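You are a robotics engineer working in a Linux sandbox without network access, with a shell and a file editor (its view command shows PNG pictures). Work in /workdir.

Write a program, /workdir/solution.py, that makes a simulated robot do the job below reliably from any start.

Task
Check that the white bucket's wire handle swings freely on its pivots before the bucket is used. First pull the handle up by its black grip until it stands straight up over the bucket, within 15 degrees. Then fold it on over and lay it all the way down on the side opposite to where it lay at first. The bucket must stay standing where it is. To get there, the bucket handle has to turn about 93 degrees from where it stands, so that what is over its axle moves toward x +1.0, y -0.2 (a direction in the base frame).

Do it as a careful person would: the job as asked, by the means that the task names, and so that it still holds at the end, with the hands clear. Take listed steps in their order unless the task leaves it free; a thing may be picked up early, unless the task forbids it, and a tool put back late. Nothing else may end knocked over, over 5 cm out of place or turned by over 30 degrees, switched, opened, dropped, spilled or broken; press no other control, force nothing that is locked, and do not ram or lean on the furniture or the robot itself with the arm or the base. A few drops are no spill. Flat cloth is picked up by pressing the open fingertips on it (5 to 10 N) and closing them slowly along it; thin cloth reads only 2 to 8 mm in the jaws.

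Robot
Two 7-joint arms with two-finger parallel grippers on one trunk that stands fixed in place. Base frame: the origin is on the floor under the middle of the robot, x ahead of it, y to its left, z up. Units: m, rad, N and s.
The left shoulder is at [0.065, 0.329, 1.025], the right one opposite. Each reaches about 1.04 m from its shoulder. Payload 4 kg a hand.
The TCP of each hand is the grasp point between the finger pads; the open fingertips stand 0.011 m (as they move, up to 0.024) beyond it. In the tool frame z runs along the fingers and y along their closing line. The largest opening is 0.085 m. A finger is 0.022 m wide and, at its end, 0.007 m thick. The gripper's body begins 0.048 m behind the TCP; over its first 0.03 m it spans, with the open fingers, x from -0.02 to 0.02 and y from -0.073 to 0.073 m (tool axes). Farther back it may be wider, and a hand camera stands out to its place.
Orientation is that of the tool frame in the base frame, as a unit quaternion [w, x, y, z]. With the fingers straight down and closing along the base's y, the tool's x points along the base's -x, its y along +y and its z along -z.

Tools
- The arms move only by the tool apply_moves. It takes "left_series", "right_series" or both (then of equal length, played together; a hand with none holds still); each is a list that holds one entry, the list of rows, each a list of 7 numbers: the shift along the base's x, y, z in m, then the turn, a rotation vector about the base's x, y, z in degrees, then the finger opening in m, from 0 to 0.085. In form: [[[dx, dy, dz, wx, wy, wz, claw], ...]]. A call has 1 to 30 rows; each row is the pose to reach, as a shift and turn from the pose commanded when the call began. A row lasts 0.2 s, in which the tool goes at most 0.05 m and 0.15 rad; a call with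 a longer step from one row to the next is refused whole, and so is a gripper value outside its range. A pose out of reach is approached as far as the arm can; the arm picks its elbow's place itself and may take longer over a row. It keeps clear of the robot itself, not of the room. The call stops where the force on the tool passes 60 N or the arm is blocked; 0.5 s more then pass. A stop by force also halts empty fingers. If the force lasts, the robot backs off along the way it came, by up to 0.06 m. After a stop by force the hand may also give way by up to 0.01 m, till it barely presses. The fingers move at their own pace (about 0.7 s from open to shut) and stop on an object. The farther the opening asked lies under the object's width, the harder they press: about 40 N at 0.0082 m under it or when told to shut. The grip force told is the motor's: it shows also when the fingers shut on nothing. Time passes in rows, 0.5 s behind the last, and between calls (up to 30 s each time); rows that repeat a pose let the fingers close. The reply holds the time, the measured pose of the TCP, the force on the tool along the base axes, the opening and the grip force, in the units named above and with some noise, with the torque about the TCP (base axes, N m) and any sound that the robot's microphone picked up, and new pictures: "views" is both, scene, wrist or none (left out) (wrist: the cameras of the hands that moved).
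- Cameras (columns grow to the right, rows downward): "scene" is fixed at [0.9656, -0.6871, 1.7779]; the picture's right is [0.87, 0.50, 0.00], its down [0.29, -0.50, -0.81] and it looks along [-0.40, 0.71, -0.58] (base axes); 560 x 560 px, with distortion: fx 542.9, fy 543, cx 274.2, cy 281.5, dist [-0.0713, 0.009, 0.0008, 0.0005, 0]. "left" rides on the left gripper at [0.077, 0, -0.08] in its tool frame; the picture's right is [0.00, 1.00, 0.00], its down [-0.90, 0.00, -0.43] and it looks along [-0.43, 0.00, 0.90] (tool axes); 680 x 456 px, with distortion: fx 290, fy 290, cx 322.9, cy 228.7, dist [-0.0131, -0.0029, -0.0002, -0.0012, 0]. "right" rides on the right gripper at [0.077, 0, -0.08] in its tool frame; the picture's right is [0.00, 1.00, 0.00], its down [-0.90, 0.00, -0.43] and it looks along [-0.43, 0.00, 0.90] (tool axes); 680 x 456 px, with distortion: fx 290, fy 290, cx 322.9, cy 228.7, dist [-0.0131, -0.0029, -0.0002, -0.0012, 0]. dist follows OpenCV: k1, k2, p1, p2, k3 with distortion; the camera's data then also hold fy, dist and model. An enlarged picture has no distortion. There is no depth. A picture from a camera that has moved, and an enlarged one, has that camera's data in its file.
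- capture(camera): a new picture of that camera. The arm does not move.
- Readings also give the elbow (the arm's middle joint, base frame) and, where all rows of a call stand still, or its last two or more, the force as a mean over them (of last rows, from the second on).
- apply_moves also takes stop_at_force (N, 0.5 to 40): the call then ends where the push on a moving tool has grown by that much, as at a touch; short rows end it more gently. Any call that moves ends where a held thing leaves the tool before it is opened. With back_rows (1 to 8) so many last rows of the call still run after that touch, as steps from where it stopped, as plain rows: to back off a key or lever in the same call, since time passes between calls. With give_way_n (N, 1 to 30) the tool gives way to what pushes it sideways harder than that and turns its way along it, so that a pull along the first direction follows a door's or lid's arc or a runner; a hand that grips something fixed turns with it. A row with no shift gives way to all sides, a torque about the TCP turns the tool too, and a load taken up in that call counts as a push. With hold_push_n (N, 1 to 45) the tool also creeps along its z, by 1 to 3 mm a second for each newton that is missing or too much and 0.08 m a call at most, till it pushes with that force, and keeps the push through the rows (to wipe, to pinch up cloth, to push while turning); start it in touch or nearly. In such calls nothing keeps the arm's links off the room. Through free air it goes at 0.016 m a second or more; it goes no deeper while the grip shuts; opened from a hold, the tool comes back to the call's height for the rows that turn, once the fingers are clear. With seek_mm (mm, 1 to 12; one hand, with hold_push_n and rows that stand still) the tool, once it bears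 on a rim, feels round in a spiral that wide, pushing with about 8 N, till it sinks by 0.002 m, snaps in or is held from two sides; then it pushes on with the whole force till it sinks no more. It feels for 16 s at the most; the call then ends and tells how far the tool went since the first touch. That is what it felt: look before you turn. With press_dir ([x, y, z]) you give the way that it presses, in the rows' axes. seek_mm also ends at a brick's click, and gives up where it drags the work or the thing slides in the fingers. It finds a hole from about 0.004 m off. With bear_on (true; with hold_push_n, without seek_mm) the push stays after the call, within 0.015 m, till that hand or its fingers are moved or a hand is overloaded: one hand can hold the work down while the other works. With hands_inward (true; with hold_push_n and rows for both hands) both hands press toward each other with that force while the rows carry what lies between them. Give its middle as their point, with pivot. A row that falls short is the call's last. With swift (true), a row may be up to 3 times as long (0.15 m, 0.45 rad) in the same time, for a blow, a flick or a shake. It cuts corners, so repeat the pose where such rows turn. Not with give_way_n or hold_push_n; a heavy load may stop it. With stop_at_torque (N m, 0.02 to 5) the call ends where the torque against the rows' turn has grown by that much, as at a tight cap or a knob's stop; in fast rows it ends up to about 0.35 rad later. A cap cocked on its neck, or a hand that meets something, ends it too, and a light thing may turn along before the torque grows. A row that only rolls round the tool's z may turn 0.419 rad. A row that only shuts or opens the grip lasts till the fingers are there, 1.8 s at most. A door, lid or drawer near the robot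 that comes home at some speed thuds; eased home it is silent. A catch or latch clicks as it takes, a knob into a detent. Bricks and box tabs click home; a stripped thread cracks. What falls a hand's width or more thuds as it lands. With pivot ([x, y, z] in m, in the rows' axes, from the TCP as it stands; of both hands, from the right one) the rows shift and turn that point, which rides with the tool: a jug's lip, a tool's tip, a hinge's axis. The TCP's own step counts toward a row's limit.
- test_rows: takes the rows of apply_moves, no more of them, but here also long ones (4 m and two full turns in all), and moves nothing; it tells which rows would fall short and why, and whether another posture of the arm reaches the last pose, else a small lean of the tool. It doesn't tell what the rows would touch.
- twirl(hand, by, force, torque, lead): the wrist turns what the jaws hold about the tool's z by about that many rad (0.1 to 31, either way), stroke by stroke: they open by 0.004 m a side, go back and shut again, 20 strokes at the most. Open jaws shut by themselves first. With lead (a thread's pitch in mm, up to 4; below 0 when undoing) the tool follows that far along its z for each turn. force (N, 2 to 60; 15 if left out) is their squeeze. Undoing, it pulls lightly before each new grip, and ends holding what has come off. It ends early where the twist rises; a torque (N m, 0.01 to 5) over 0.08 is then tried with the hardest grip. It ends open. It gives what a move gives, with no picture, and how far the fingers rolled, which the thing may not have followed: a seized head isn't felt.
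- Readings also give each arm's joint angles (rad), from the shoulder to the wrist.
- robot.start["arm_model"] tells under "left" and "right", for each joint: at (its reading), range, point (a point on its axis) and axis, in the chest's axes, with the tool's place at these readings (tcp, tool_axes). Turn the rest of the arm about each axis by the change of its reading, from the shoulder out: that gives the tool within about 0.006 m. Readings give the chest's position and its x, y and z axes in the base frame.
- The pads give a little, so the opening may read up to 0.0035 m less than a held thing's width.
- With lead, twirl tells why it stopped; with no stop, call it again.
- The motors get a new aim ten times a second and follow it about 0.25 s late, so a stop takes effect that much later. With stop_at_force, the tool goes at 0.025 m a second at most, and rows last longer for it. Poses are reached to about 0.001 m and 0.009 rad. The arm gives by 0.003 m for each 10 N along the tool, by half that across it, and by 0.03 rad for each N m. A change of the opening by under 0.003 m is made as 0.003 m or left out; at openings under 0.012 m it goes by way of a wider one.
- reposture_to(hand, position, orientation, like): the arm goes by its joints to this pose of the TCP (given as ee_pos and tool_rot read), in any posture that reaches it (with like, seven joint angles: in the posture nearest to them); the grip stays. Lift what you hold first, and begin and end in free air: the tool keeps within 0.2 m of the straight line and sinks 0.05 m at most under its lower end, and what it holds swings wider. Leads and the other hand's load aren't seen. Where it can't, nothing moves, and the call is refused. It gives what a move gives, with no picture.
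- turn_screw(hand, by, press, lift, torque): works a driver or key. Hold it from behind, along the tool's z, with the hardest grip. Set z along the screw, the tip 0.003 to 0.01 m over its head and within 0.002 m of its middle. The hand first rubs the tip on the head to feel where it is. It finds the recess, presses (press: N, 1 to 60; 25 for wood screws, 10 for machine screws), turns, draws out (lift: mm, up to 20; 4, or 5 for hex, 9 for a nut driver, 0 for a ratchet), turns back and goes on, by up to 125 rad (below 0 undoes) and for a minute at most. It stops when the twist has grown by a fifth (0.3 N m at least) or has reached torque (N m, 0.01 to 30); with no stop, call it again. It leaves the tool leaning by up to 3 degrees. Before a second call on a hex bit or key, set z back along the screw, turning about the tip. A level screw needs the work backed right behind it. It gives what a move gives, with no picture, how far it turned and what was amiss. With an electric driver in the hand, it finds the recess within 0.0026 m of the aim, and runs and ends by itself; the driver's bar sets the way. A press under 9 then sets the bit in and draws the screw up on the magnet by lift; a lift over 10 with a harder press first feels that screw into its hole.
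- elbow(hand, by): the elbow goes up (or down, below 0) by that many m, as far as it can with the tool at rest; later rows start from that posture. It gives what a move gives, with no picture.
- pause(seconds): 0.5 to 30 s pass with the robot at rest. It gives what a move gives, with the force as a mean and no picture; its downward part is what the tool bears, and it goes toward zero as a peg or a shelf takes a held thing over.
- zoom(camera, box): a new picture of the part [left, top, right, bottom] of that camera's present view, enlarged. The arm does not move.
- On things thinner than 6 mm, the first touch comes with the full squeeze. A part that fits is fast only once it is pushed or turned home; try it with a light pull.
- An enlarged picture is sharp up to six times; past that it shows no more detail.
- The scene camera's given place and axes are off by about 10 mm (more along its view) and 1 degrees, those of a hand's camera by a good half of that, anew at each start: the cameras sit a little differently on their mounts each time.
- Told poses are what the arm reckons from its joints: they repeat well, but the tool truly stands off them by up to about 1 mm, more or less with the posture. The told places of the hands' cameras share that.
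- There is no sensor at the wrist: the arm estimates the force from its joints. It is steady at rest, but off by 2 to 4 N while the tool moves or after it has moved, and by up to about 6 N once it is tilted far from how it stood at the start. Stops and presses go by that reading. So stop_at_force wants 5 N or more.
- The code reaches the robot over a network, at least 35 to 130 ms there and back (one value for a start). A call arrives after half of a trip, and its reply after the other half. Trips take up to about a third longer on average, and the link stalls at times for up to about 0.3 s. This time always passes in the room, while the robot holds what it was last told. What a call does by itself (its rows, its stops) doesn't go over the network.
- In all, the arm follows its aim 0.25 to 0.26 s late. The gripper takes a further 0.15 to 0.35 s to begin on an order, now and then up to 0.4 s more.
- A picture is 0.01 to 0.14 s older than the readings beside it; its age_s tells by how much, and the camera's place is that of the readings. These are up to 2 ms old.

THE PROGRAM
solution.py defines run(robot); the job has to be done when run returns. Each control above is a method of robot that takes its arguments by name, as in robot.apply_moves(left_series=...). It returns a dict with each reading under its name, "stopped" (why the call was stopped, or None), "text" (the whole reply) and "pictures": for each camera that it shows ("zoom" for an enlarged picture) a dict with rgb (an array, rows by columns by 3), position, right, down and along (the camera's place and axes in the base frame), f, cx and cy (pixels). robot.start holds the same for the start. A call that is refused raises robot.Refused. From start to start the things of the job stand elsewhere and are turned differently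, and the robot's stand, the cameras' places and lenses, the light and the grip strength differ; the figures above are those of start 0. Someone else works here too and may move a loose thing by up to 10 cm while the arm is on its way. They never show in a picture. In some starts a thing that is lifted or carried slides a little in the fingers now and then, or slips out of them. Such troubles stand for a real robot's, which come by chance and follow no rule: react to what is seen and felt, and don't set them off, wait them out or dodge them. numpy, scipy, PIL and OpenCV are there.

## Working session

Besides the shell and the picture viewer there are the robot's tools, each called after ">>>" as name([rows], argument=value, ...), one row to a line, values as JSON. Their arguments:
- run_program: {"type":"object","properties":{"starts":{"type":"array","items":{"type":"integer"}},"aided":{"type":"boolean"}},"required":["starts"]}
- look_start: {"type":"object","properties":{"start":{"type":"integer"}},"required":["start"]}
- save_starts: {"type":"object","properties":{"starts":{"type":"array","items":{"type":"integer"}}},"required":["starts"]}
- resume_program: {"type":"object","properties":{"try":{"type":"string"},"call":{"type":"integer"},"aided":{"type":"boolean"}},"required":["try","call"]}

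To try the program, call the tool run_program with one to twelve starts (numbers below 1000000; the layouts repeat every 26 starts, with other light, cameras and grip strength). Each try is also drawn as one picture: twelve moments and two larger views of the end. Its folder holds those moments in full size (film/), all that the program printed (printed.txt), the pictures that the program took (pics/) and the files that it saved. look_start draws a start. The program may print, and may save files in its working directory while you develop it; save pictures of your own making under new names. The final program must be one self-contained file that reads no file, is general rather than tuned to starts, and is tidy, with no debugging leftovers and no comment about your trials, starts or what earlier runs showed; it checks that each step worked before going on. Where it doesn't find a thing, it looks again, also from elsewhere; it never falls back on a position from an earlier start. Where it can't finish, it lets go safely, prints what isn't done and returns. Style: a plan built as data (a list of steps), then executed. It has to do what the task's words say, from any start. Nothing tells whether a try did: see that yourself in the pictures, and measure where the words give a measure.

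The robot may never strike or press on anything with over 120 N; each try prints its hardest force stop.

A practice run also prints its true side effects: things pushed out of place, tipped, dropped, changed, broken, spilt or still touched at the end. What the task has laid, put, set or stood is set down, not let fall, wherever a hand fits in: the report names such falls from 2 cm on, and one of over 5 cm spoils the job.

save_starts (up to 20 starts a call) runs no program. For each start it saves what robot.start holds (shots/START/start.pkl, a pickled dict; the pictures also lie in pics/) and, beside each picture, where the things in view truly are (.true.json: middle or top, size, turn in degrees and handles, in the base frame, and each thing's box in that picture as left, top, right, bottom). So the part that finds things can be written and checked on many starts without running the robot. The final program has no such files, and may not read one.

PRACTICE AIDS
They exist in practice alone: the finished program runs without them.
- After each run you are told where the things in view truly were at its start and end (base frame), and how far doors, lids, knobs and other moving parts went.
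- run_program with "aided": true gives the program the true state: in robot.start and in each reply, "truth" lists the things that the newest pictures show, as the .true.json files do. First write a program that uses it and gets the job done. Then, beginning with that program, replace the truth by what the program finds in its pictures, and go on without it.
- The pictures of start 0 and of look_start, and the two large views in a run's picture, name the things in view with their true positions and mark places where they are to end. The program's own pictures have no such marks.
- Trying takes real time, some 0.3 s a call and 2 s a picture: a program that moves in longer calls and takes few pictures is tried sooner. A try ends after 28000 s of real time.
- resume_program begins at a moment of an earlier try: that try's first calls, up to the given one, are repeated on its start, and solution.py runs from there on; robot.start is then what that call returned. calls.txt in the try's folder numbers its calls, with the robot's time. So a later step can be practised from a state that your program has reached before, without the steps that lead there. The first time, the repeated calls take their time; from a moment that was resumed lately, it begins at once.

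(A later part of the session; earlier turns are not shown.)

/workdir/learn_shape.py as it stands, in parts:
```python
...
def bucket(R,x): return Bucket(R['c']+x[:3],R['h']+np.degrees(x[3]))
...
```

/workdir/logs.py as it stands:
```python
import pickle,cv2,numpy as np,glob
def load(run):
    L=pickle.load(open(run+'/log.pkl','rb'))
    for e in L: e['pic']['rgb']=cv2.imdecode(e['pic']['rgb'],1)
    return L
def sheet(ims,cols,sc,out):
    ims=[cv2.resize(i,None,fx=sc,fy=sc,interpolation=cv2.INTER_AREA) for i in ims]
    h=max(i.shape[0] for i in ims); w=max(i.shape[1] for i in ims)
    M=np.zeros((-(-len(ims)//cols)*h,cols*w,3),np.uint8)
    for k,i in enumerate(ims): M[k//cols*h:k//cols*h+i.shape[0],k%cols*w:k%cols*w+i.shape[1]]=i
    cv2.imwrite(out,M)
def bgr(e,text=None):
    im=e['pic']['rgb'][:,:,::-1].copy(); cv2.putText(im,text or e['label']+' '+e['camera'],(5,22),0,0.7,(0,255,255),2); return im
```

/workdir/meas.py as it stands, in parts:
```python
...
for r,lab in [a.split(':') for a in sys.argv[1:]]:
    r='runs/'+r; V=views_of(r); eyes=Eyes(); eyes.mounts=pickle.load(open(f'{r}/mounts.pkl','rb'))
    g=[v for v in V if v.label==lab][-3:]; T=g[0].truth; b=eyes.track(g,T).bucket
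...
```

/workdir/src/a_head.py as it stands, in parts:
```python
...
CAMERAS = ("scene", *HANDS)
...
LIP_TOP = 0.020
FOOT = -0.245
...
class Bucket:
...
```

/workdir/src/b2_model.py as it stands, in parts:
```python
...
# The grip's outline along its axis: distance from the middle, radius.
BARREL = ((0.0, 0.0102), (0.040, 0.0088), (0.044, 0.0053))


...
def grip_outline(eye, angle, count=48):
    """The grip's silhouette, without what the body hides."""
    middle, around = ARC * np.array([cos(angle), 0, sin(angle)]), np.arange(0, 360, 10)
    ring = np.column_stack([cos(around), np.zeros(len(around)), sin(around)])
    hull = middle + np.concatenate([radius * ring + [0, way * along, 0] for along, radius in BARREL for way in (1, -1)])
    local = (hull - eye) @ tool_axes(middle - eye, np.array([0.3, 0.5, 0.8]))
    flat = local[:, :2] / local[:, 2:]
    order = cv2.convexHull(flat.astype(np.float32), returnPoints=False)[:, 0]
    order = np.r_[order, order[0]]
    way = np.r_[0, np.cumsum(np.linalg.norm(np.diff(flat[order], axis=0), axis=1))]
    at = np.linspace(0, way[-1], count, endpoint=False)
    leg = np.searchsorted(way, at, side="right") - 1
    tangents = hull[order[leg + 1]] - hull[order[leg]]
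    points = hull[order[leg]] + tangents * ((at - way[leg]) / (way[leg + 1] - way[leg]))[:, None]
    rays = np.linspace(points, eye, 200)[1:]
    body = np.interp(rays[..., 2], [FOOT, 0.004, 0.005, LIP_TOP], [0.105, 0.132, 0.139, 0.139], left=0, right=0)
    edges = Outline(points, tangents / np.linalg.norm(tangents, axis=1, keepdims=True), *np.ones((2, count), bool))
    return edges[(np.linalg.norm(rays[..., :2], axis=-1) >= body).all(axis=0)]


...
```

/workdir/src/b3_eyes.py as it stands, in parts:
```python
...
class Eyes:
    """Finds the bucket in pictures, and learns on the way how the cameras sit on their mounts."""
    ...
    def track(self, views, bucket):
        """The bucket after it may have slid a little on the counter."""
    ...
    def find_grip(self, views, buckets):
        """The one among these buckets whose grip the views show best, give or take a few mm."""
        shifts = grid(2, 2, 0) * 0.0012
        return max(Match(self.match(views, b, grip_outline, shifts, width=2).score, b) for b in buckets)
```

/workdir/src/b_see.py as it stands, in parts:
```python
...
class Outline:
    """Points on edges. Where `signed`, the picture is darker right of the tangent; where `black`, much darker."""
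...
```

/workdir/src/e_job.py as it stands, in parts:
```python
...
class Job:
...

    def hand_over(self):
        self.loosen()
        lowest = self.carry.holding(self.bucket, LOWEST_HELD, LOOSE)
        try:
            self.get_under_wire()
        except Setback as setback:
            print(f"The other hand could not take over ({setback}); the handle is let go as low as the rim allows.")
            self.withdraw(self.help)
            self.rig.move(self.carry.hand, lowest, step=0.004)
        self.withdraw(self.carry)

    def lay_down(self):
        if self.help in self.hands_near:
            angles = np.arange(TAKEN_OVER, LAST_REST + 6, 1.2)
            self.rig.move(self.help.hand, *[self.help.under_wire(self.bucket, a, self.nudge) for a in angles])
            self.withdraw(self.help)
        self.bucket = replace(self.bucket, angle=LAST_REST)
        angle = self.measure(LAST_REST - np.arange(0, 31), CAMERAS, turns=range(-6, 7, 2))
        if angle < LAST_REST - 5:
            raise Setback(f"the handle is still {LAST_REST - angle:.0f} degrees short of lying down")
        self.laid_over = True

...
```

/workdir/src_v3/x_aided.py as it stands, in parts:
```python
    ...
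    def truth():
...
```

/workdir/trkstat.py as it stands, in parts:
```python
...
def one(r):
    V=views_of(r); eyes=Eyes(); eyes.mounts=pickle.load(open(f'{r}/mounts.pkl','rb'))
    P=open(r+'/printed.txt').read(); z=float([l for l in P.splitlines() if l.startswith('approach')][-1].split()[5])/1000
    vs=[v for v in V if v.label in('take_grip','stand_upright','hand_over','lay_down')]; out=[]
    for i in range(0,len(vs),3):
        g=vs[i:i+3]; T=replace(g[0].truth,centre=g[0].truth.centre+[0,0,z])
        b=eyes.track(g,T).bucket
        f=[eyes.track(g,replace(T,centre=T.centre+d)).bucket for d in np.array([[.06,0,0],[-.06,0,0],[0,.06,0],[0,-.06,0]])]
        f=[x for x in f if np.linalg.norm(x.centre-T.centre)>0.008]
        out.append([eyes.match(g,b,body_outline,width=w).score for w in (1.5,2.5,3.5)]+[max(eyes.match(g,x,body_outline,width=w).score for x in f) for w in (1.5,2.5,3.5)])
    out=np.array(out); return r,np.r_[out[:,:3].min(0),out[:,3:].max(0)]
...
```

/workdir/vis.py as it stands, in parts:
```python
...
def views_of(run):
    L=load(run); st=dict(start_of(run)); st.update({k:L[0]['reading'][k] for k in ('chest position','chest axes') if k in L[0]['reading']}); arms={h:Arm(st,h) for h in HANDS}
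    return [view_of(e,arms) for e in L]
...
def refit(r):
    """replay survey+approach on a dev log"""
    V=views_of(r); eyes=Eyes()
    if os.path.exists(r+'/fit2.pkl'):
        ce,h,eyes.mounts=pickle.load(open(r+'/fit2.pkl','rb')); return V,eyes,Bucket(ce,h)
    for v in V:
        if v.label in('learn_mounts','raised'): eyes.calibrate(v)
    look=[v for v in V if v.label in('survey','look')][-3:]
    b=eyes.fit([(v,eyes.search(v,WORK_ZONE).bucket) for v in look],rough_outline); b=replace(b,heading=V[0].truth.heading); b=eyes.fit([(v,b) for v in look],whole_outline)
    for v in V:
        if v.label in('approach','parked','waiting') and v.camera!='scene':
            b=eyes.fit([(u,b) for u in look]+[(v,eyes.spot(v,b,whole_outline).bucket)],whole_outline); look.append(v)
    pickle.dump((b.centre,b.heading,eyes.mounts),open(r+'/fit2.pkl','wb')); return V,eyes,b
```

View /workdir/pics/ov.png

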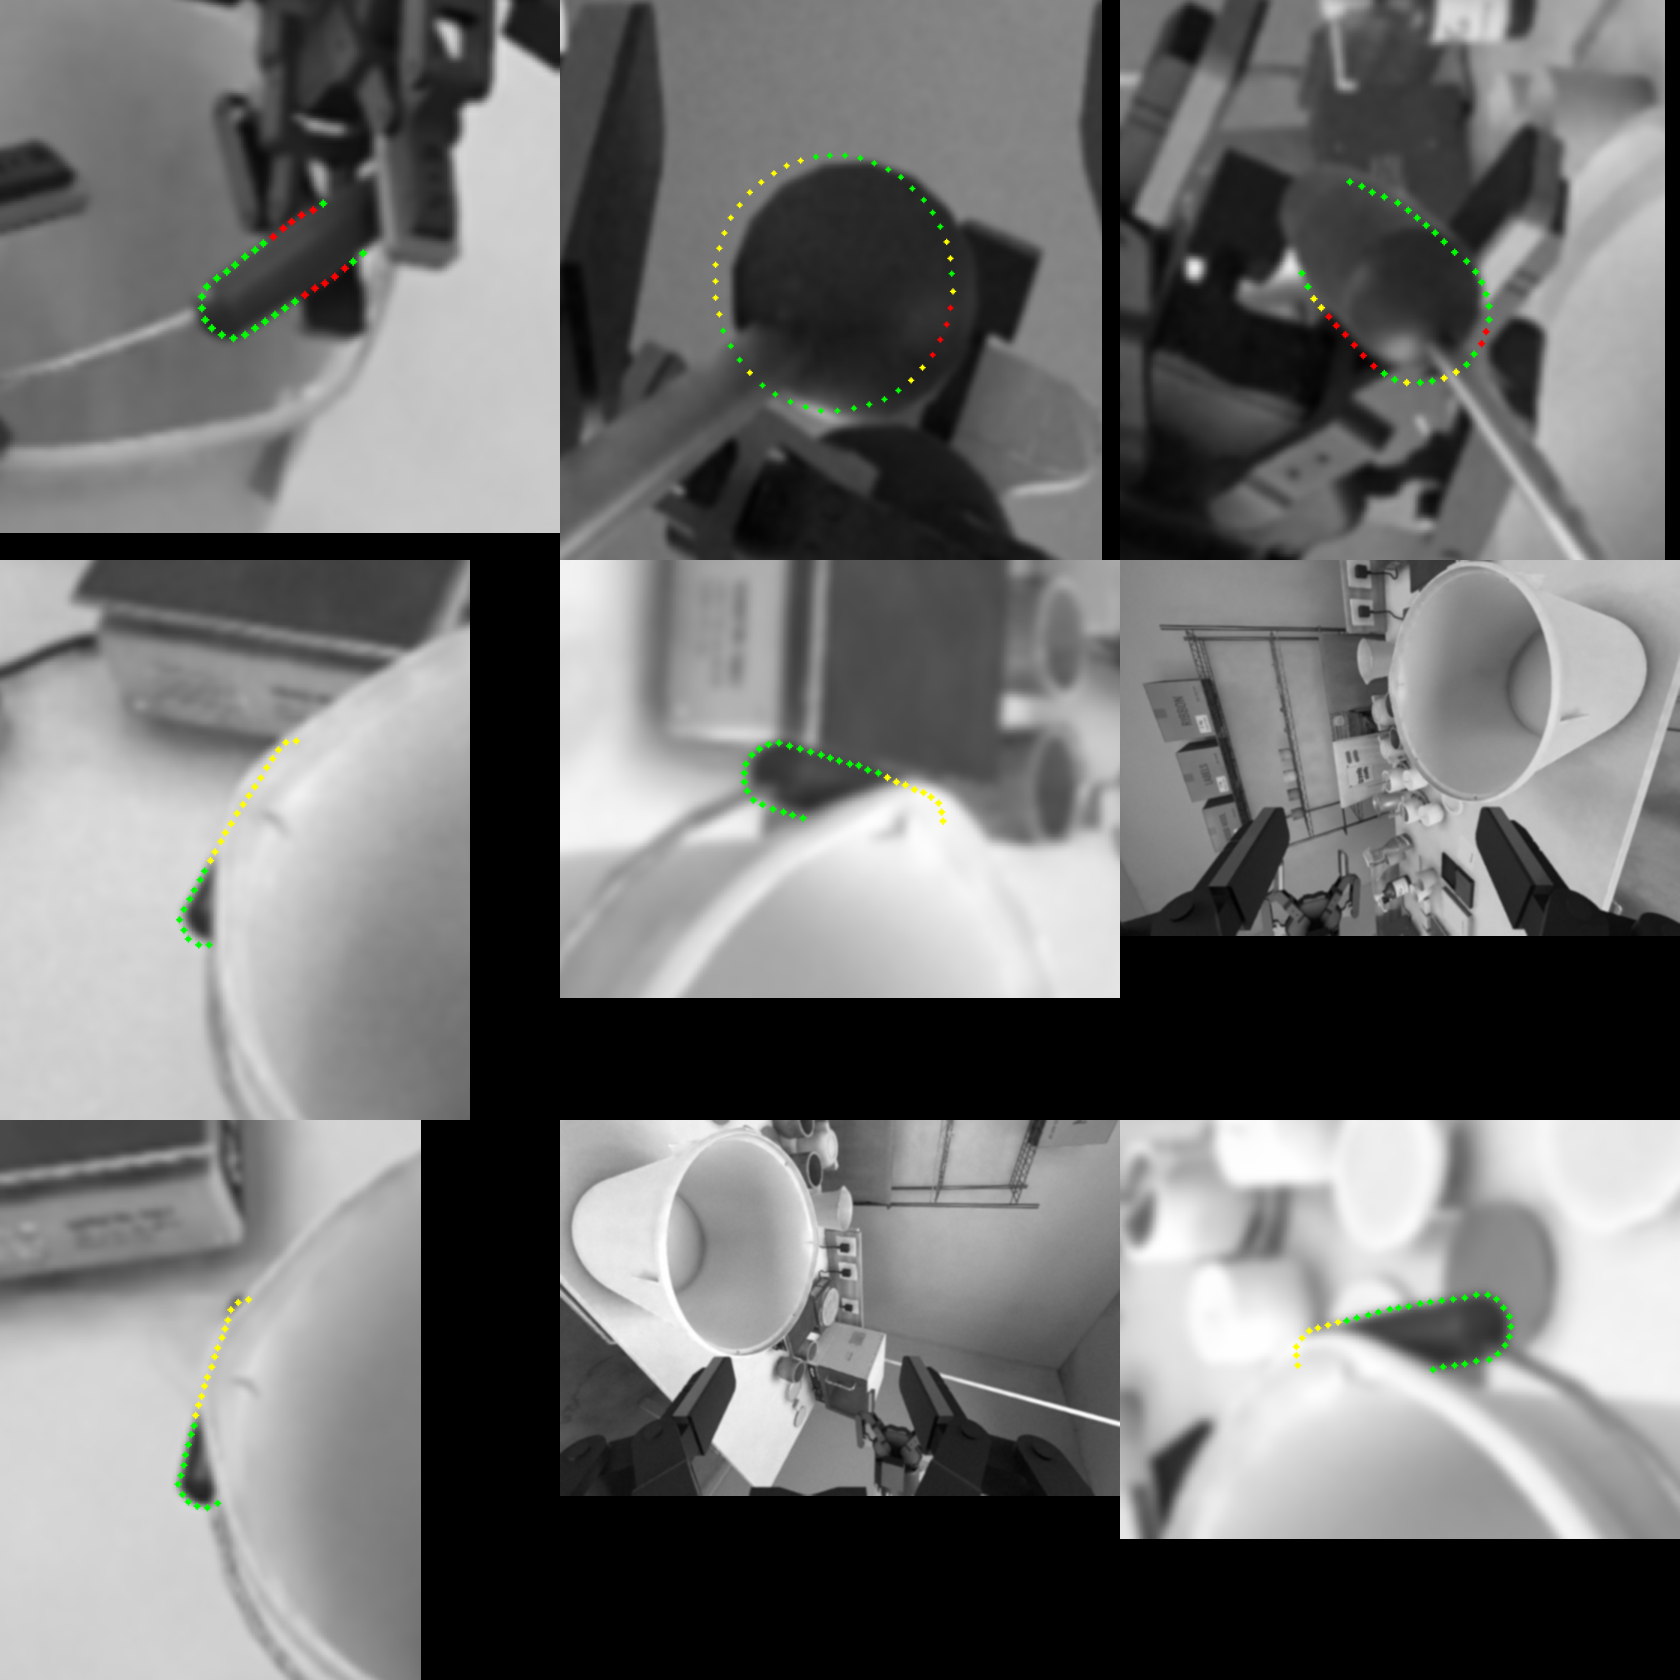

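```bash
cd /workdir && python - <<'EOF'
s=open('src/b2_model.py').read()
old='''    rays = np.linspace(points, eye, 200)[1:]
    body = np.interp(rays[..., 2], [FOOT, 0.004, 0.005, LIP_TOP], [0.105, 0.132, 0.139, 0.139], left=0, right=0)
    edges = Outline(points, tangents / np.linalg.norm(tangents, axis=1, keepdims=True), *np.ones((2, count), bool))
    return edges[(np.linalg.norm(rays[..., :2], axis=-1) >= body).all(axis=0)]
'''
new='''    x, y, z = np.linspace(points, eye, 200)[1:].T
    body = np.interp(z, [FOOT, 0.004, 0.005, LIP_TOP], [0.105, 0.132, 0.139, 0.139], left=0, right=0)
    spout = np.interp(np.abs(y), *SPOUT) * (x < 0) * (z > 0.005)
    edges = Outline(points, tangents / np.linalg.norm(tangents, axis=1, keepdims=True), *np.ones((2, count), bool))
    return edges[(np.hypot(x, y) >= body + spout).all(axis=1)]
'''
assert old in s; s=s.replace(old,new)
old='''BARREL = ((0.0, 0.0102), (0.040, 0.0088), (0.044, 0.0053))
'''
new=old+'''# The spout, opposite the handle's first side: distances from its middle, and how far it stands out there.
SPOUT = (0.0, 0.05), (0.012, 0.0)
'''
assert old in s; s=s.replace(old,new)
open('src/b2_model.py','w').write(s)
EOF
cat > measstat.py <<'EOF'
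exec(open('vis.py').read())
from multiprocessing import Pool
def one(r):
    global SPOUT
    V=views_of(r); eyes=Eyes(); eyes.mounts=pickle.load(open(f'{r}/mounts.pkl','rb'))
    P=open(r+'/printed.txt').read().splitlines(); ap=[l for l in P if l.startswith('approach')][-1]; z=float(ap.split()[5])/1000; hand=ap.split("['")[1].split("'")[0]
    h0=V[0].truth.heading; out=[]
    g=[v for v in V if v.label=='lay_down'][-3:]; T=g[0].truth; b=eyes.track(g,replace(T,centre=T.centre+[0,0,z],heading=h0)).bucket
    for s in (0,0.008,0.012,0.016):
        SPOUT=(0,0.05),(s,0)
        m=eyes.find_grip(g,[Bucket(b.centre,h0+t,a) for t in range(-6,7,2) for a in 183-np.arange(0,31)]); out+=[m.score,m.bucket.angle]
    g=[v for v in V if v.label=='hand_over'][-3:]; T=g[0].truth; b=eyes.track(g,replace(T,centre=T.centre+[0,0,z],heading=h0)).bucket
    for cams,turns in (([hand],(0,)),([hand],range(-6,7,2)),(CAMERAS,range(-6,7,2))):
        m=eyes.find_grip([v for v in g if v.camera in cams],[Bucket(b.centre,h0+t,a) for t in turns for a in 158+np.arange(-12,10,.5)]); out+=[m.score,m.bucket.angle-T.angle]
    return r,np.array(out)
rs=sorted(glob.glob('runs/031_*'))+['runs/032_start%d'%i for i in (2054,2055,2056,2057,2059,2061,2063,2064,2076)]+['runs/030_start%d'%i for i in (2014,2016,2017,2020,2022)]
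with Pool(2) as p: R=p.map(one,rs)
for x in R: print(*x)
M=np.array([x[1] for x in R]); print(M.min(0)); print(M.mean(0)); print(M.max(0))
EOF
time python measstat.py
```

```text
runs/031_start1043 [  0.9  183.     0.97 183.     1.   182.     1.   182.     0.73  -0.2    0.86   0.3    0.56   0.8 ]
runs/031_start2018 [  0.62 183.     0.88 183.     0.92 183.     0.93 183.     0.95  -0.5    0.95  -0.5    0.88  -0.5 ]
runs/031_start2025 [  0.91 183.     0.95 183.     1.   183.     1.   183.     0.96   0.1    0.96   0.1    0.93   0.1 ]
runs/031_start2026 [  0.93 181.     0.97 183.     0.98 183.     1.   182.     0.87  -0.3    0.88   0.2    0.8   -0.3 ]
runs/031_start2027 [  0.9  183.     0.95 183.     1.   183.     1.   181.     0.8   -0.6    0.83  -0.1    0.54  -1.1 ]
runs/031_start2028 [  0.59 183.     0.69 183.     0.81 183.     0.92 183.     0.86  -0.1    0.89   0.4    0.72  -0.1 ]
runs/031_start2029 [  0.73 183.     0.88 183.     0.96 183.     1.   183.     0.96  -0.6    0.97  -0.1    0.84  -0.1 ]
runs/031_start2030 [  0.86 182.     0.99 183.     1.   183.     1.   183.     0.86  -0.4    0.96  -0.4    0.89  -0.4 ]
runs/031_start2031 [  0.91 182.     1.   182.     1.   183.     1.   183.     0.93  -0.2    0.95  -0.2    0.6   -0.2 ]
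runs/031_start2032 [  0.9  183.     0.95 183.     1.   183.     1.   183.     0.86  -0.4    0.86  -0.4    0.85   0.1 ]
runs/031_start2033 [  0.76 183.     0.82 183.     0.87 183.     0.94 182.     0.76  -0.6    0.91   0.4    0.75  -1.1 ]
runs/031_start2034 [  0.86 183.     0.89 183.     0.9  183.     1.   183.     0.92   0.     0.98   0.     0.91  -0.5 ]
runs/032_start2054 [  0.92 183.     0.95 183.     0.99 183.     1.   183.     0.88  -0.6    0.88  -0.6    0.76  -0.6 ]
runs/032_start2055 [  0.54 183.     0.71 183.     0.84 183.     0.91 182.     0.85  -0.4    0.91   0.1    0.96   0.1 ]
runs/032_start2056 [  0.86 183.     0.93 183.     0.95 183.     0.95 183.     0.96  -0.7    0.96  -0.7    0.76  -0.7 ]
runs/032_start2057 [  0.95 183.     1.   182.     1.   182.     1.   182.     0.65  -0.5    0.84  -0.5    0.5   -0.5 ]
runs/032_start2059 [  0.75 182.     0.86 183.     0.91 183.     0.99 183.     0.8    0.4    0.93  -0.1    0.76  -0.1 ]
runs/032_start2061 [  0.9  183.     0.97 183.     1.   183.     1.   182.     0.99   0.1    0.99   0.1    0.99   0.1 ]
runs/032_start2063 [  0.88 182.     0.92 183.     0.98 183.     1.   183.     0.98  -0.4    0.98  -0.4    0.9   -0.4 ]
runs/032_start2064 [  0.9  183.     1.   183.     1.   183.     1.   182.     0.98  -0.2    0.98  -0.2    0.94  -0.2 ]
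runs/032_start2076 [  0.88 183.     0.93 183.     0.97 183.     0.99 183.     0.85   0.1    1.     0.1    0.97   0.1 ]
runs/030_start2014 [  0.61 183.     0.72 183.     0.77 182.     0.72 183.     0.99  -0.3    0.99  -0.3    1.    -0.3 ]
runs/030_start2016 [  0.74 183.     0.79 183.     0.82 183.     1.   183.     0.94   0.1    0.99   0.1    0.87   0.1 ]
runs/030_start2017 [  0.71 183.     0.85 183.     0.88 183.     0.94 183.     0.85   0.3    0.85   0.3    0.69  -0.2 ]
runs/030_start2020 [  0.9  183.     0.96 183.     1.   183.     1.   182.     0.78  -0.6    0.9   -0.1    0.58  -0.1 ]
runs/030_start2022 [  0.81 182.     0.89 183.     0.93 183.     1.   183.     0.84   0.1    0.84   0.1    0.85  -0.4 ]
[  0.54 181.     0.69 182.     0.77 182.     0.72 181.     0.65  -0.7    0.83  -0.7    0.5   -1.1 ]
[  0.82 182.73   0.9  182.92   0.94 182.88   0.97 182.62   0.88  -0.25   0.92  -0.09   0.8   -0.25]
[  0.95 183.     1.   183.     1.   183.     1.   183.     0.99   0.4    1.     0.4    1.     0.8 ]
real	0m58.861s
user	1m48.865s
sys	0m0.545s
```

```bash
cd /workdir; ls; cat build.sh; wc -l src/*; cat src/a_head.py src/d_rig.py src/e_job.py
```

```text
ang_test.py
build.sh
cam.py
common.py
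diag.py
easetest.py
exp.py
eyes_test.py
fin.py
fingers.npy
foc.py
gloss.py
kin.py
learn_fingers.py
learn_shape.py
ledge.py
logs.py
meas.py
measstat.py
mock.py
mont.py
movedtest.py
ov.py
ov2.py
perview.py
pics
plantest.py
prefit.py
refit_all.py
rep.py
rep2.py
runs
search_test.py
shifttest.py
short.sh
shots
solution.py
solution_v4.py
spotstat.py
src
src_v3
start0
thr2_test.py
thr_test.py
told.py
told2.py
trk.py
trkstat.py
vis.py
#!/bin/bash
cd /workdir
python - "$@" <<'PY'
import ast, sys
parts = [f"src/{n}.py" for n in "a_head b_see b2_model b3_eyes c_plan d_rig e_job".split()] + sys.argv[1:]
text = "\n\n\n".join(open(p).read().strip("\n") for p in parts) + "\n"
ast.parse(text)
open("solution.py", "w").write(text)
print(text.count("\n"), "lines; longest", max(map(len, text.splitlines())))
PY
  115 src/a_head.py
   88 src/b2_model.py
  119 src/b3_eyes.py
  102 src/b_see.py
  225 src/c_plan.py
   72 src/d_rig.py
  273 src/e_job.py
  109 src/x_aided.py
  107 src/x_dev.py
   67 src/y_faults.py
   15 src/z1.py
    9 src/z2.py
   10 src/z_exp.py
 1311 total
"""Swing a bucket's wire handle up, over and down onto the other side.

One hand (the carrier) pinches the black grip lightly, so that it can turn between the pads,
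stands the handle upright and folds it on over. The rim keeps those fingers from going all the
way down, so the other hand (the helper) puts a fingertip under the wire and eases it home.

The handle's angle is in degrees: 0 is level on its first side, 90 upright, 180 level opposite.
"""
import itertools
from contextlib import suppress
from dataclasses import dataclass, field, replace
from typing import Callable, NamedTuple

import cv2
import numpy as np
from scipy.ndimage import map_coordinates
from scipy.optimize import least_squares
from scipy.spatial.transform import Rotation

UP = np.array([0.0, 0.0, 1.0])
HANDS = ("left", "right")
CAMERAS = ("scene", *HANDS)
HAND_CAMERA = np.array([0.077, 0.0, -0.08])
WORK_ZONE = np.array([[0.35, -0.6, 0.75], [1.15, 0.6, 1.45]])
# Places for the left hand's camera to look from (the right one's are mirrored): x, y, height over the axle.
LOOKOUTS = ((0.36, 0.36, 0.27), (0.38, 0.24, 0.33), (0.46, 0.44, 0.31))

# The bucket, in m from the middle of the handle's axle.
ARC = 0.1448
GRIP_RADIUS = 0.0102
WIRE_RADIUS = 0.002
LIP_OUTSIDE = 0.1385
LIP_TOP = 0.020
FOOT = -0.245

# Angles of the handle.
FIRST_REST, SLIDES_OFF, LIFTED, UPRIGHT, LAST_REST = -3.0, 20.0, 42.0, 90.0, 183.0
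HAND_OVER, TAKEN_OVER, LOWEST_HELD = 158.0, 152.0, 165.0

# The fingers: openings, half a pad's width, and how far the fingertips go past the grip's axis.
OPEN, LOOSE, PINCH = 0.085, 0.046, 0.019
PAD_HALF = 0.011
BARELY, SHALLOW, DEEP = 0.0005, 0.003, 0.013
SAG = 0.001


def unit(v):
    return np.asarray(v, float) / np.linalg.norm(v)


def turn(axis, degrees):
    return Rotation.from_rotvec(np.radians(degrees) * np.asarray(axis)).as_matrix()


def cos(degrees):
    return np.cos(np.radians(degrees))


def sin(degrees):
    return np.sin(np.radians(degrees))


def tool_axes(along, camera_side):
    """Tool frame whose fingers point `along`, with the hand's camera toward `camera_side`."""
    z = unit(along)
    x = unit(camera_side - z * (camera_side @ z))
    return np.column_stack([x, np.cross(z, x), z])


def fingertip(opening):
    """How far the fingertips stand beyond the TCP."""
    return 0.011 + 0.013 * np.sqrt(max(0.0, 1 - (opening / OPEN) ** 2))


@dataclass(frozen=True)
class Pose:
    place: np.ndarray
    axes: np.ndarray
    opening: float = OPEN

    def shifted(self, by):
        return replace(self, place=self.place + by)

    def drawn_back(self, by):
        return self.shifted(-by * self.axes[:, 2])


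@dataclass(frozen=True)
class Bucket:
    centre: np.ndarray
    heading: float
    angle: float = FIRST_REST

    @property
    def first_side(self):
        return np.array([cos(self.heading), sin(self.heading), 0.0])

    @property
    def axle(self):
        return np.cross(self.first_side, UP)

    @property
    def axes(self):
        return np.column_stack([self.first_side, -self.axle, UP])

    def spoke(self, angle):
        return self.first_side * cos(angle) + UP * sin(angle)

    def grip(self, angle):
        return self.centre + ARC * self.spoke(angle)

    def away_from(self, other):
        return np.linalg.norm(self.centre - other.centre)




# ---------------------------------------------------------------- moving

# ---------------------------------------------------------------- moving

class Setback(Exception):
    """A step didn't work out."""


class Rig:
    """The robot's hands, moved by absolute poses, and its cameras."""

    def __init__(self, robot):
        self.robot, self.reading = robot, robot.start
        self.arms = {hand: Arm(robot.start, hand) for hand in HANDS}
        self.aim = {hand: self.pose(hand) for hand in HANDS}

    def pose(self, hand):
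        w, x, y, z = self.reading[f"{hand}_tool_rot"]
        return Pose(np.array(self.reading[f"{hand}_ee_pos"]), Rotation.from_quat([x, y, z, w]).as_matrix(),
                    min(OPEN, self.reading[f"{hand}_gripper_width"]))

    def holds_grip(self, hand):
        return (PINCH - 0.001 < self.reading[f"{hand}_gripper_width"] < 2 * GRIP_RADIUS + 0.004
                and self.reading[f"{hand}_finger_force"] > 0.7)

    def view(self, camera):
        blockers = [arm.blockers(np.array(self.reading[f"{hand}_joint angles"]), self.pose(hand), hand == camera)
                    for hand, arm in self.arms.items()]
        return View(camera, self.robot.capture(camera=camera)["pictures"][camera], np.concatenate(blockers),
                    self.pose(camera) if camera in HANDS else None)

    def _call(self, hand, goal, control, /, **arguments):
        """Whether the hand got there. The grip's turning in the pads can end a call as if it were lost."""
        try:
            self.reading = control(**arguments)
        except self.robot.Refused as refusal:
            raise Setback(f"the {hand} arm refused a move: {refusal}") from None
        now, stopped = replace(self.pose(hand), opening=goal.opening), self.reading["stopped"]
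        missed = np.linalg.norm(now.place - goal.place)
        self.aim[hand] = now if stopped or missed > 0.006 else goal
        if goal.opening == PINCH and not self.holds_grip(hand):
            raise Setback("the grip isn't in the fingers")
        if self.aim[hand] is now and "left the tool" not in str(stopped):
            raise Setback(f"the {hand} hand ended {missed:.3f} m off its aim ({stopped or 'out of reach'})")
        return not stopped

    def move(self, hand, *goals, step=0.02):
        """Go through the poses in straight lines, at most `step` m a row."""
        way = []
        for last, goal in zip((self.aim[hand], *goals), goals):
            twist = Rotation.from_matrix(goal.axes @ last.axes.T).as_rotvec()
            count = 1 + int(max(np.linalg.norm(goal.place - last.place) / step, np.linalg.norm(twist) / 0.1))
            way += [Pose(last.place + part * (goal.place - last.place),
                         Rotation.from_rotvec(part * twist).as_matrix() @ last.axes, goal.opening)
                    for part in np.arange(1, count + 1) / count]
        while way:
            origin, poses = self.aim[hand], way[:30]
            rows = [[*map(float, p.place - origin.place),
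                     *map(float, Rotation.from_matrix(p.axes @ origin.axes.T).as_rotvec(degrees=True)),
                     float(p.opening)] for p in poses]
            if self._call(hand, poses[-1], self.robot.apply_moves, views="none", **{f"{hand}_series": [rows]}):
                way = way[len(poses):]
            else:
                way = way[1 + np.argmin([np.linalg.norm(p.place - self.aim[hand].place) for p in poses]):]

    def swing(self, hand, goal, joints):
        """Go by the joints to a pose in free air, ending in about this posture."""
        x, y, z, w = Rotation.from_matrix(goal.axes).as_quat().tolist()
        self._call(hand, replace(goal, opening=self.aim[hand].opening), self.robot.reposture_to, hand=hand,
                   position=goal.place.tolist(), orientation=[w, x, y, z], like=joints.tolist())


# ---------------------------------------------------------------- the job

class Job:
    """The steps of the job. Each checks its result and raises Setback where that is wanting."""

    def __init__(self, robot):
        self.rig, self.eyes = Rig(robot), Eyes()
        self.lookouts = itertools.cycle(LOOKOUTS)
        self.bucket = self.carry = self.help = None
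        self.views = []
        self.hands_near = []
        self.nudge = 0.0
        self.touched = self.stood_upright = self.laid_over = False

    def refine(self, *cameras):
        """Add these cameras' pictures to those that place the bucket, provided that it hasn't been moved."""
        views, mounts = [self.rig.view(camera) for camera in CAMERAS], self.eyes.mounts
        added = [view for view in views if view.camera in cameras]
        sightings = [(view, self.eyes.spot(view, self.bucket, whole_outline, (6, 6, 3)).bucket) for view in added]
        fitted = self.eyes.fit([(view, self.bucket) for view in self.views] + sightings, whole_outline)
        now = self.eyes.track(views, fitted)
        if now.score < 0.5 or now.bucket.away_from(fitted) > 0.004 or fitted.away_from(self.bucket) > 0.008:
            self.eyes.mounts = mounts
            raise Setback("the bucket isn't where it was seen")
        self.bucket, self.views = fitted, self.views + added

    def locate(self):
        """The bucket as it stands now, and the views that show it."""
        for _ in range(2):
            views = [self.rig.view(camera) for camera in CAMERAS]
            body = self.eyes.track(views, self.bucket)
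            if body.score > 0.5:
                return body.bucket, views
        raise Setback("the pictures don't show the bucket standing where it should")

    def measure(self, angles, cameras, turns=(0,)):
        """Whichever of the handle's angles these cameras show; the bucket may have turned a little."""
        for _ in range(2):
            body, views = self.locate()
            grip = self.eyes.find_grip([view for view in views if view.camera in cameras],
                                       [Bucket(body.centre, body.heading + by, a) for by in turns for a in angles])
            if grip.score > 0.45:
                return grip.bucket.angle
        raise Setback("the pictures don't show the grip where it should be")

    def learn_mounts(self):
        """Raise each hand clear of the counter and let its camera see its own fingers."""
        for hand in HANDS:
            if self.bucket is None and hand not in self.eyes.finger_views:
                self.rig.move(hand, replace(self.rig.aim[hand], opening=OPEN).shifted(np.array([-0.02, 0, 0.11])))
                self.eyes.calibrate(self.rig.view(hand))

    def look_round(self):
        """(view, bucket) for each camera that shows the bucket, with the hands at the next lookouts."""
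        match, place = self.eyes.search(self.rig.view("scene"), WORK_ZONE), next(self.lookouts)
        guess = match.bucket if match.score > 0.6 else Bucket(WORK_ZONE.mean(axis=0), 0.0)
        for hand in HANDS:
            pose = lookout(hand, place, guess.centre)
            _, postures = self.rig.arms[hand].easiest([pose], guess)
            if postures is None:
                raise Setback(f"the {hand} arm doesn't reach its lookout")
            self.rig.swing(hand, pose, postures[0])
        sightings, zone = [], WORK_ZONE
        for view in map(self.rig.view, CAMERAS):
            if view.camera in HANDS and view.camera not in self.eyes.finger_views:
                self.eyes.calibrate(view)
            match = self.eyes.search(view, zone)
            if match.score > 0.6:
                sightings.append((view, match.bucket))
                zone = match.bucket.centre + [[-0.08], [0.08]]
        return sightings

    def survey(self):
        """Once the handle has been touched, it may also be found balanced upright or fallen over."""
        sightings = self.look_round()
        if len(sightings) < 2:
            raise Setback("fewer than two cameras show the bucket")
        self.views = [view for view, _ in sightings]
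        body = self.eyes.fit(sightings, rough_outline)
        if self.touched:
            headings, angles = self.bucket.heading + np.arange(-60, 61, 2), (FIRST_REST, 87, UPRIGHT, 93, LAST_REST)
        else:
            headings, angles = np.arange(0, 360, 2), (FIRST_REST,)
        grip = self.eyes.find_grip(self.views, [Bucket(body.centre, h, a) for h in headings for a in angles])
        if grip.score < 0.55:
            raise Setback("the pictures don't show the grip")
        self.bucket = self.eyes.fit([(view, grip.bucket) for view in self.views], whole_outline)
        self.laid_over = self.bucket.angle == LAST_REST

    def approach(self):
        """Park both hands over the bucket, then bring the carrier down to the grip, looking again on the way."""
        holds = choose_holds(self.rig.arms, self.bucket)
        if holds is None:
            raise Setback("the arms don't reach all of the handle's way")
        self.carry, carry_posture, self.help, help_posture = holds
        self.rig.swing(self.help.hand, self.help.parked(self.bucket), help_posture)
        self.rig.swing(self.carry.hand, self.carry.parked(self.bucket), carry_posture)
        self.refine(*HANDS)
        self.hands_near = [self.carry]
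        for height in (0.06, 0.0):
            self.rig.move(self.carry.hand, self.carry.parked(self.bucket, height))
            self.refine(self.carry.hand)

    def scoop(self):
        """Lift the lying grip on one finger till there is room for both around it."""
        way = self.carry.scooping(self.bucket)
        self.rig.move(self.carry.hand, way[0].drawn_back(0.03), way[0], step=0.008)
        if self.locate()[0].away_from(self.bucket) > 0.004:
            raise Setback("the bucket has moved")
        self.rig.move(self.carry.hand, *way[1:], step=0.008)
        self.bucket = replace(self.bucket, angle=LIFTED)
        self.bucket, _ = self.locate()
        self.rig.move(self.carry.hand, *self.carry.narrowing(self.bucket), step=0.005)

    def take_grip(self):
        self.touched = True
        if self.bucket.angle == FIRST_REST:
            self.scoop()
        else:
            around = replace(self.carry.holding(self.bucket, self.bucket.angle), opening=LOOSE)
            self.rig.move(self.carry.hand, around.drawn_back(0.05), around, step=0.008)
        self.rig.move(self.carry.hand, *[self.carry.holding(self.bucket, self.bucket.angle)] * 6)

    def turn_to(self, angle):
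        self.rig.move(self.carry.hand, *self.carry.swinging(self.bucket, self.bucket.angle, angle))
        self.bucket = replace(self.bucket, angle=angle)

    def stand_upright(self):
        """The grip is where the fingers hold it; the pictures tell whether the bucket is right under it."""
        for _ in range(3):
            self.turn_to(UPRIGHT)
            grip = self.bucket.grip(UPRIGHT)
            self.bucket, _ = self.locate()
            lean = abs(np.degrees((grip - self.bucket.centre) @ self.bucket.first_side / ARC))
            if lean <= 5:
                self.rig.robot.pause(seconds=1.5)
                self.stood_upright = True
                return
        raise Setback(f"the handle leans by {lean:.0f} degrees")

    def fold_over(self):
        self.turn_to(HAND_OVER)

    def loosen(self):
        """Open the carrier's fingers a little, leaving the grip lying on the lower one."""
        openings = [*np.arange(0.023, LOOSE, 0.004), LOOSE, LOOSE, LOOSE]
        self.rig.move(self.carry.hand, *[self.carry.holding(self.bucket, self.bucket.angle, o) for o in openings])

    def get_under_wire(self):
        """The helper's finger slides up the lip, which puts it under the wire, and lifts that a little."""
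        hand = self.help.hand
        self.hands_near.append(self.help)
        for nudge in (0.002, 0.004, 0.006):
            self.rig.move(hand, self.help.waiting(self.bucket))
            self.bucket, _ = self.locate()
            self.rig.move(hand, self.help.pose(self.bucket, LIP_OUTSIDE + 0.012, 0.015), step=0.01)
            rising = [self.help.under_wire(self.bucket, angle, nudge) for angle in (HAND_OVER, TAKEN_OVER)]
            self.rig.move(hand, self.help.pose(self.bucket, LIP_OUTSIDE - nudge, 0.015), *rising, step=0.003)
            if self.measure(HAND_OVER + np.arange(-12, 10, 0.5), [self.carry.hand]) < (HAND_OVER + TAKEN_OVER) / 2:
                self.nudge = nudge
                return
            self.rig.move(hand, self.rig.aim[hand].shifted(0.03 * self.help.outward(self.bucket)), step=0.005)
        raise Setback("the wire didn't rise with the finger")

    def hand_over(self):
        self.loosen()
        lowest = self.carry.holding(self.bucket, LOWEST_HELD, LOOSE)
        try:
            self.get_under_wire()
        except Setback as setback:
            print(f"The other hand could not take over ({setback}); the handle is let go as low as the rim allows.")
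            self.withdraw(self.help)
            self.rig.move(self.carry.hand, lowest, step=0.004)
        self.withdraw(self.carry)

    def lay_down(self):
        if self.help in self.hands_near:
            angles = np.arange(TAKEN_OVER, LAST_REST + 6, 1.2)
            self.rig.move(self.help.hand, *[self.help.under_wire(self.bucket, a, self.nudge) for a in angles])
            self.withdraw(self.help)
        self.bucket = replace(self.bucket, angle=LAST_REST)
        angle = self.measure(LAST_REST - np.arange(0, 31), CAMERAS, turns=range(-6, 7, 2))
        if angle < LAST_REST - 5:
            raise Setback(f"the handle is still {LAST_REST - angle:.0f} degrees short of lying down")
        self.laid_over = True

    def withdraw(self, way):
        """Take a hand out from under the handle and park it."""
        here = self.rig.aim[way.hand]
        if way is self.carry:
            out = here.drawn_back(0.06)
            onward = [out.shifted(UP * max(0.0, self.bucket.centre[2] + 0.15 - out.place[2]))]
        else:
            out, onward = here.shifted(0.03 * way.outward(self.bucket)), [way.waiting(self.bucket)]
        self.rig.move(way.hand, out, step=0.006)
        self.rig.move(way.hand, *onward, way.parked(replace(self.bucket, angle=FIRST_REST)))
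        self.hands_near.remove(way)

    def put_back(self):
        """Lower whatever the carrier may still bear, the way it came up. Drawn straight out from under a
        steep handle, the finger would drag the bucket along."""
        here = self.rig.aim[self.carry.hand]
        off, angle = min((np.linalg.norm(self.carry.holding(self.bucket, a, here.opening).place - here.place), a)
                         for a in np.arange(FIRST_REST, LOWEST_HELD))
        if off > 0.025 or angle < SLIDES_OFF:
            return
        self.bucket = replace(self.bucket, angle=angle)
        if self.rig.holds_grip(self.carry.hand):
            self.turn_to(LIFTED)
        if here.opening < LOOSE:
            self.loosen()
        if self.bucket.angle < UPRIGHT - 5:
            way = self.carry.swinging(self.bucket, self.bucket.angle, SLIDES_OFF, max(here.opening, LOOSE))
            self.rig.move(self.carry.hand, *way)

    def let_go(self):
        """After a setback: set down what is held and take the hands away from the bucket."""
        if self.carry in self.hands_near:
            with suppress(Setback):
                self.put_back()
        for way in list(self.hands_near):
            with suppress(Setback):
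                here = self.rig.aim[way.hand]
                self.rig.move(way.hand, replace(here, opening=max(here.opening, LOOSE)))
                self.withdraw(way)


class Step(NamedTuple):
    purpose: str
    action: Callable


PLAN = [
    Step("learn how the hand cameras sit", Job.learn_mounts),
    Step("find the bucket and its grip", Job.survey),
    Step("bring the hands up to the bucket", Job.approach),
    Step("take the handle by its grip", Job.take_grip),
    Step("stand the handle upright", Job.stand_upright),
    Step("fold the handle over", Job.fold_over),
    Step("pass the handle to the other hand", Job.hand_over),
    Step("lay the handle down on the other side", Job.lay_down),
]
ATTEMPTS = 6


def execute(plan, job):
    """Go through the steps till the handle lies on the other side. Returns those that a setback left undone."""
    for number, step in enumerate(plan):
        try:
            step.action(job)
        except Setback as setback:
            print(f"Could not {step.purpose}: {setback}.")
            job.let_go()
            return plan[number:]
        if job.laid_over:
            break
    return []


def run(robot):
    job, undone = Job(robot), PLAN
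    for _ in range(ATTEMPTS):
        undone = execute(PLAN, job)
        if not undone:
            break
    if undone:
        print("Not done: " + "; ".join(step.purpose for step in undone) + ".")
    elif job.stood_upright:
        print("Done: the handle stood upright and now lies on the other side.")
    else:
        print("Not done: the handle lies on the other side, but went over before it was seen to stand upright.")
```

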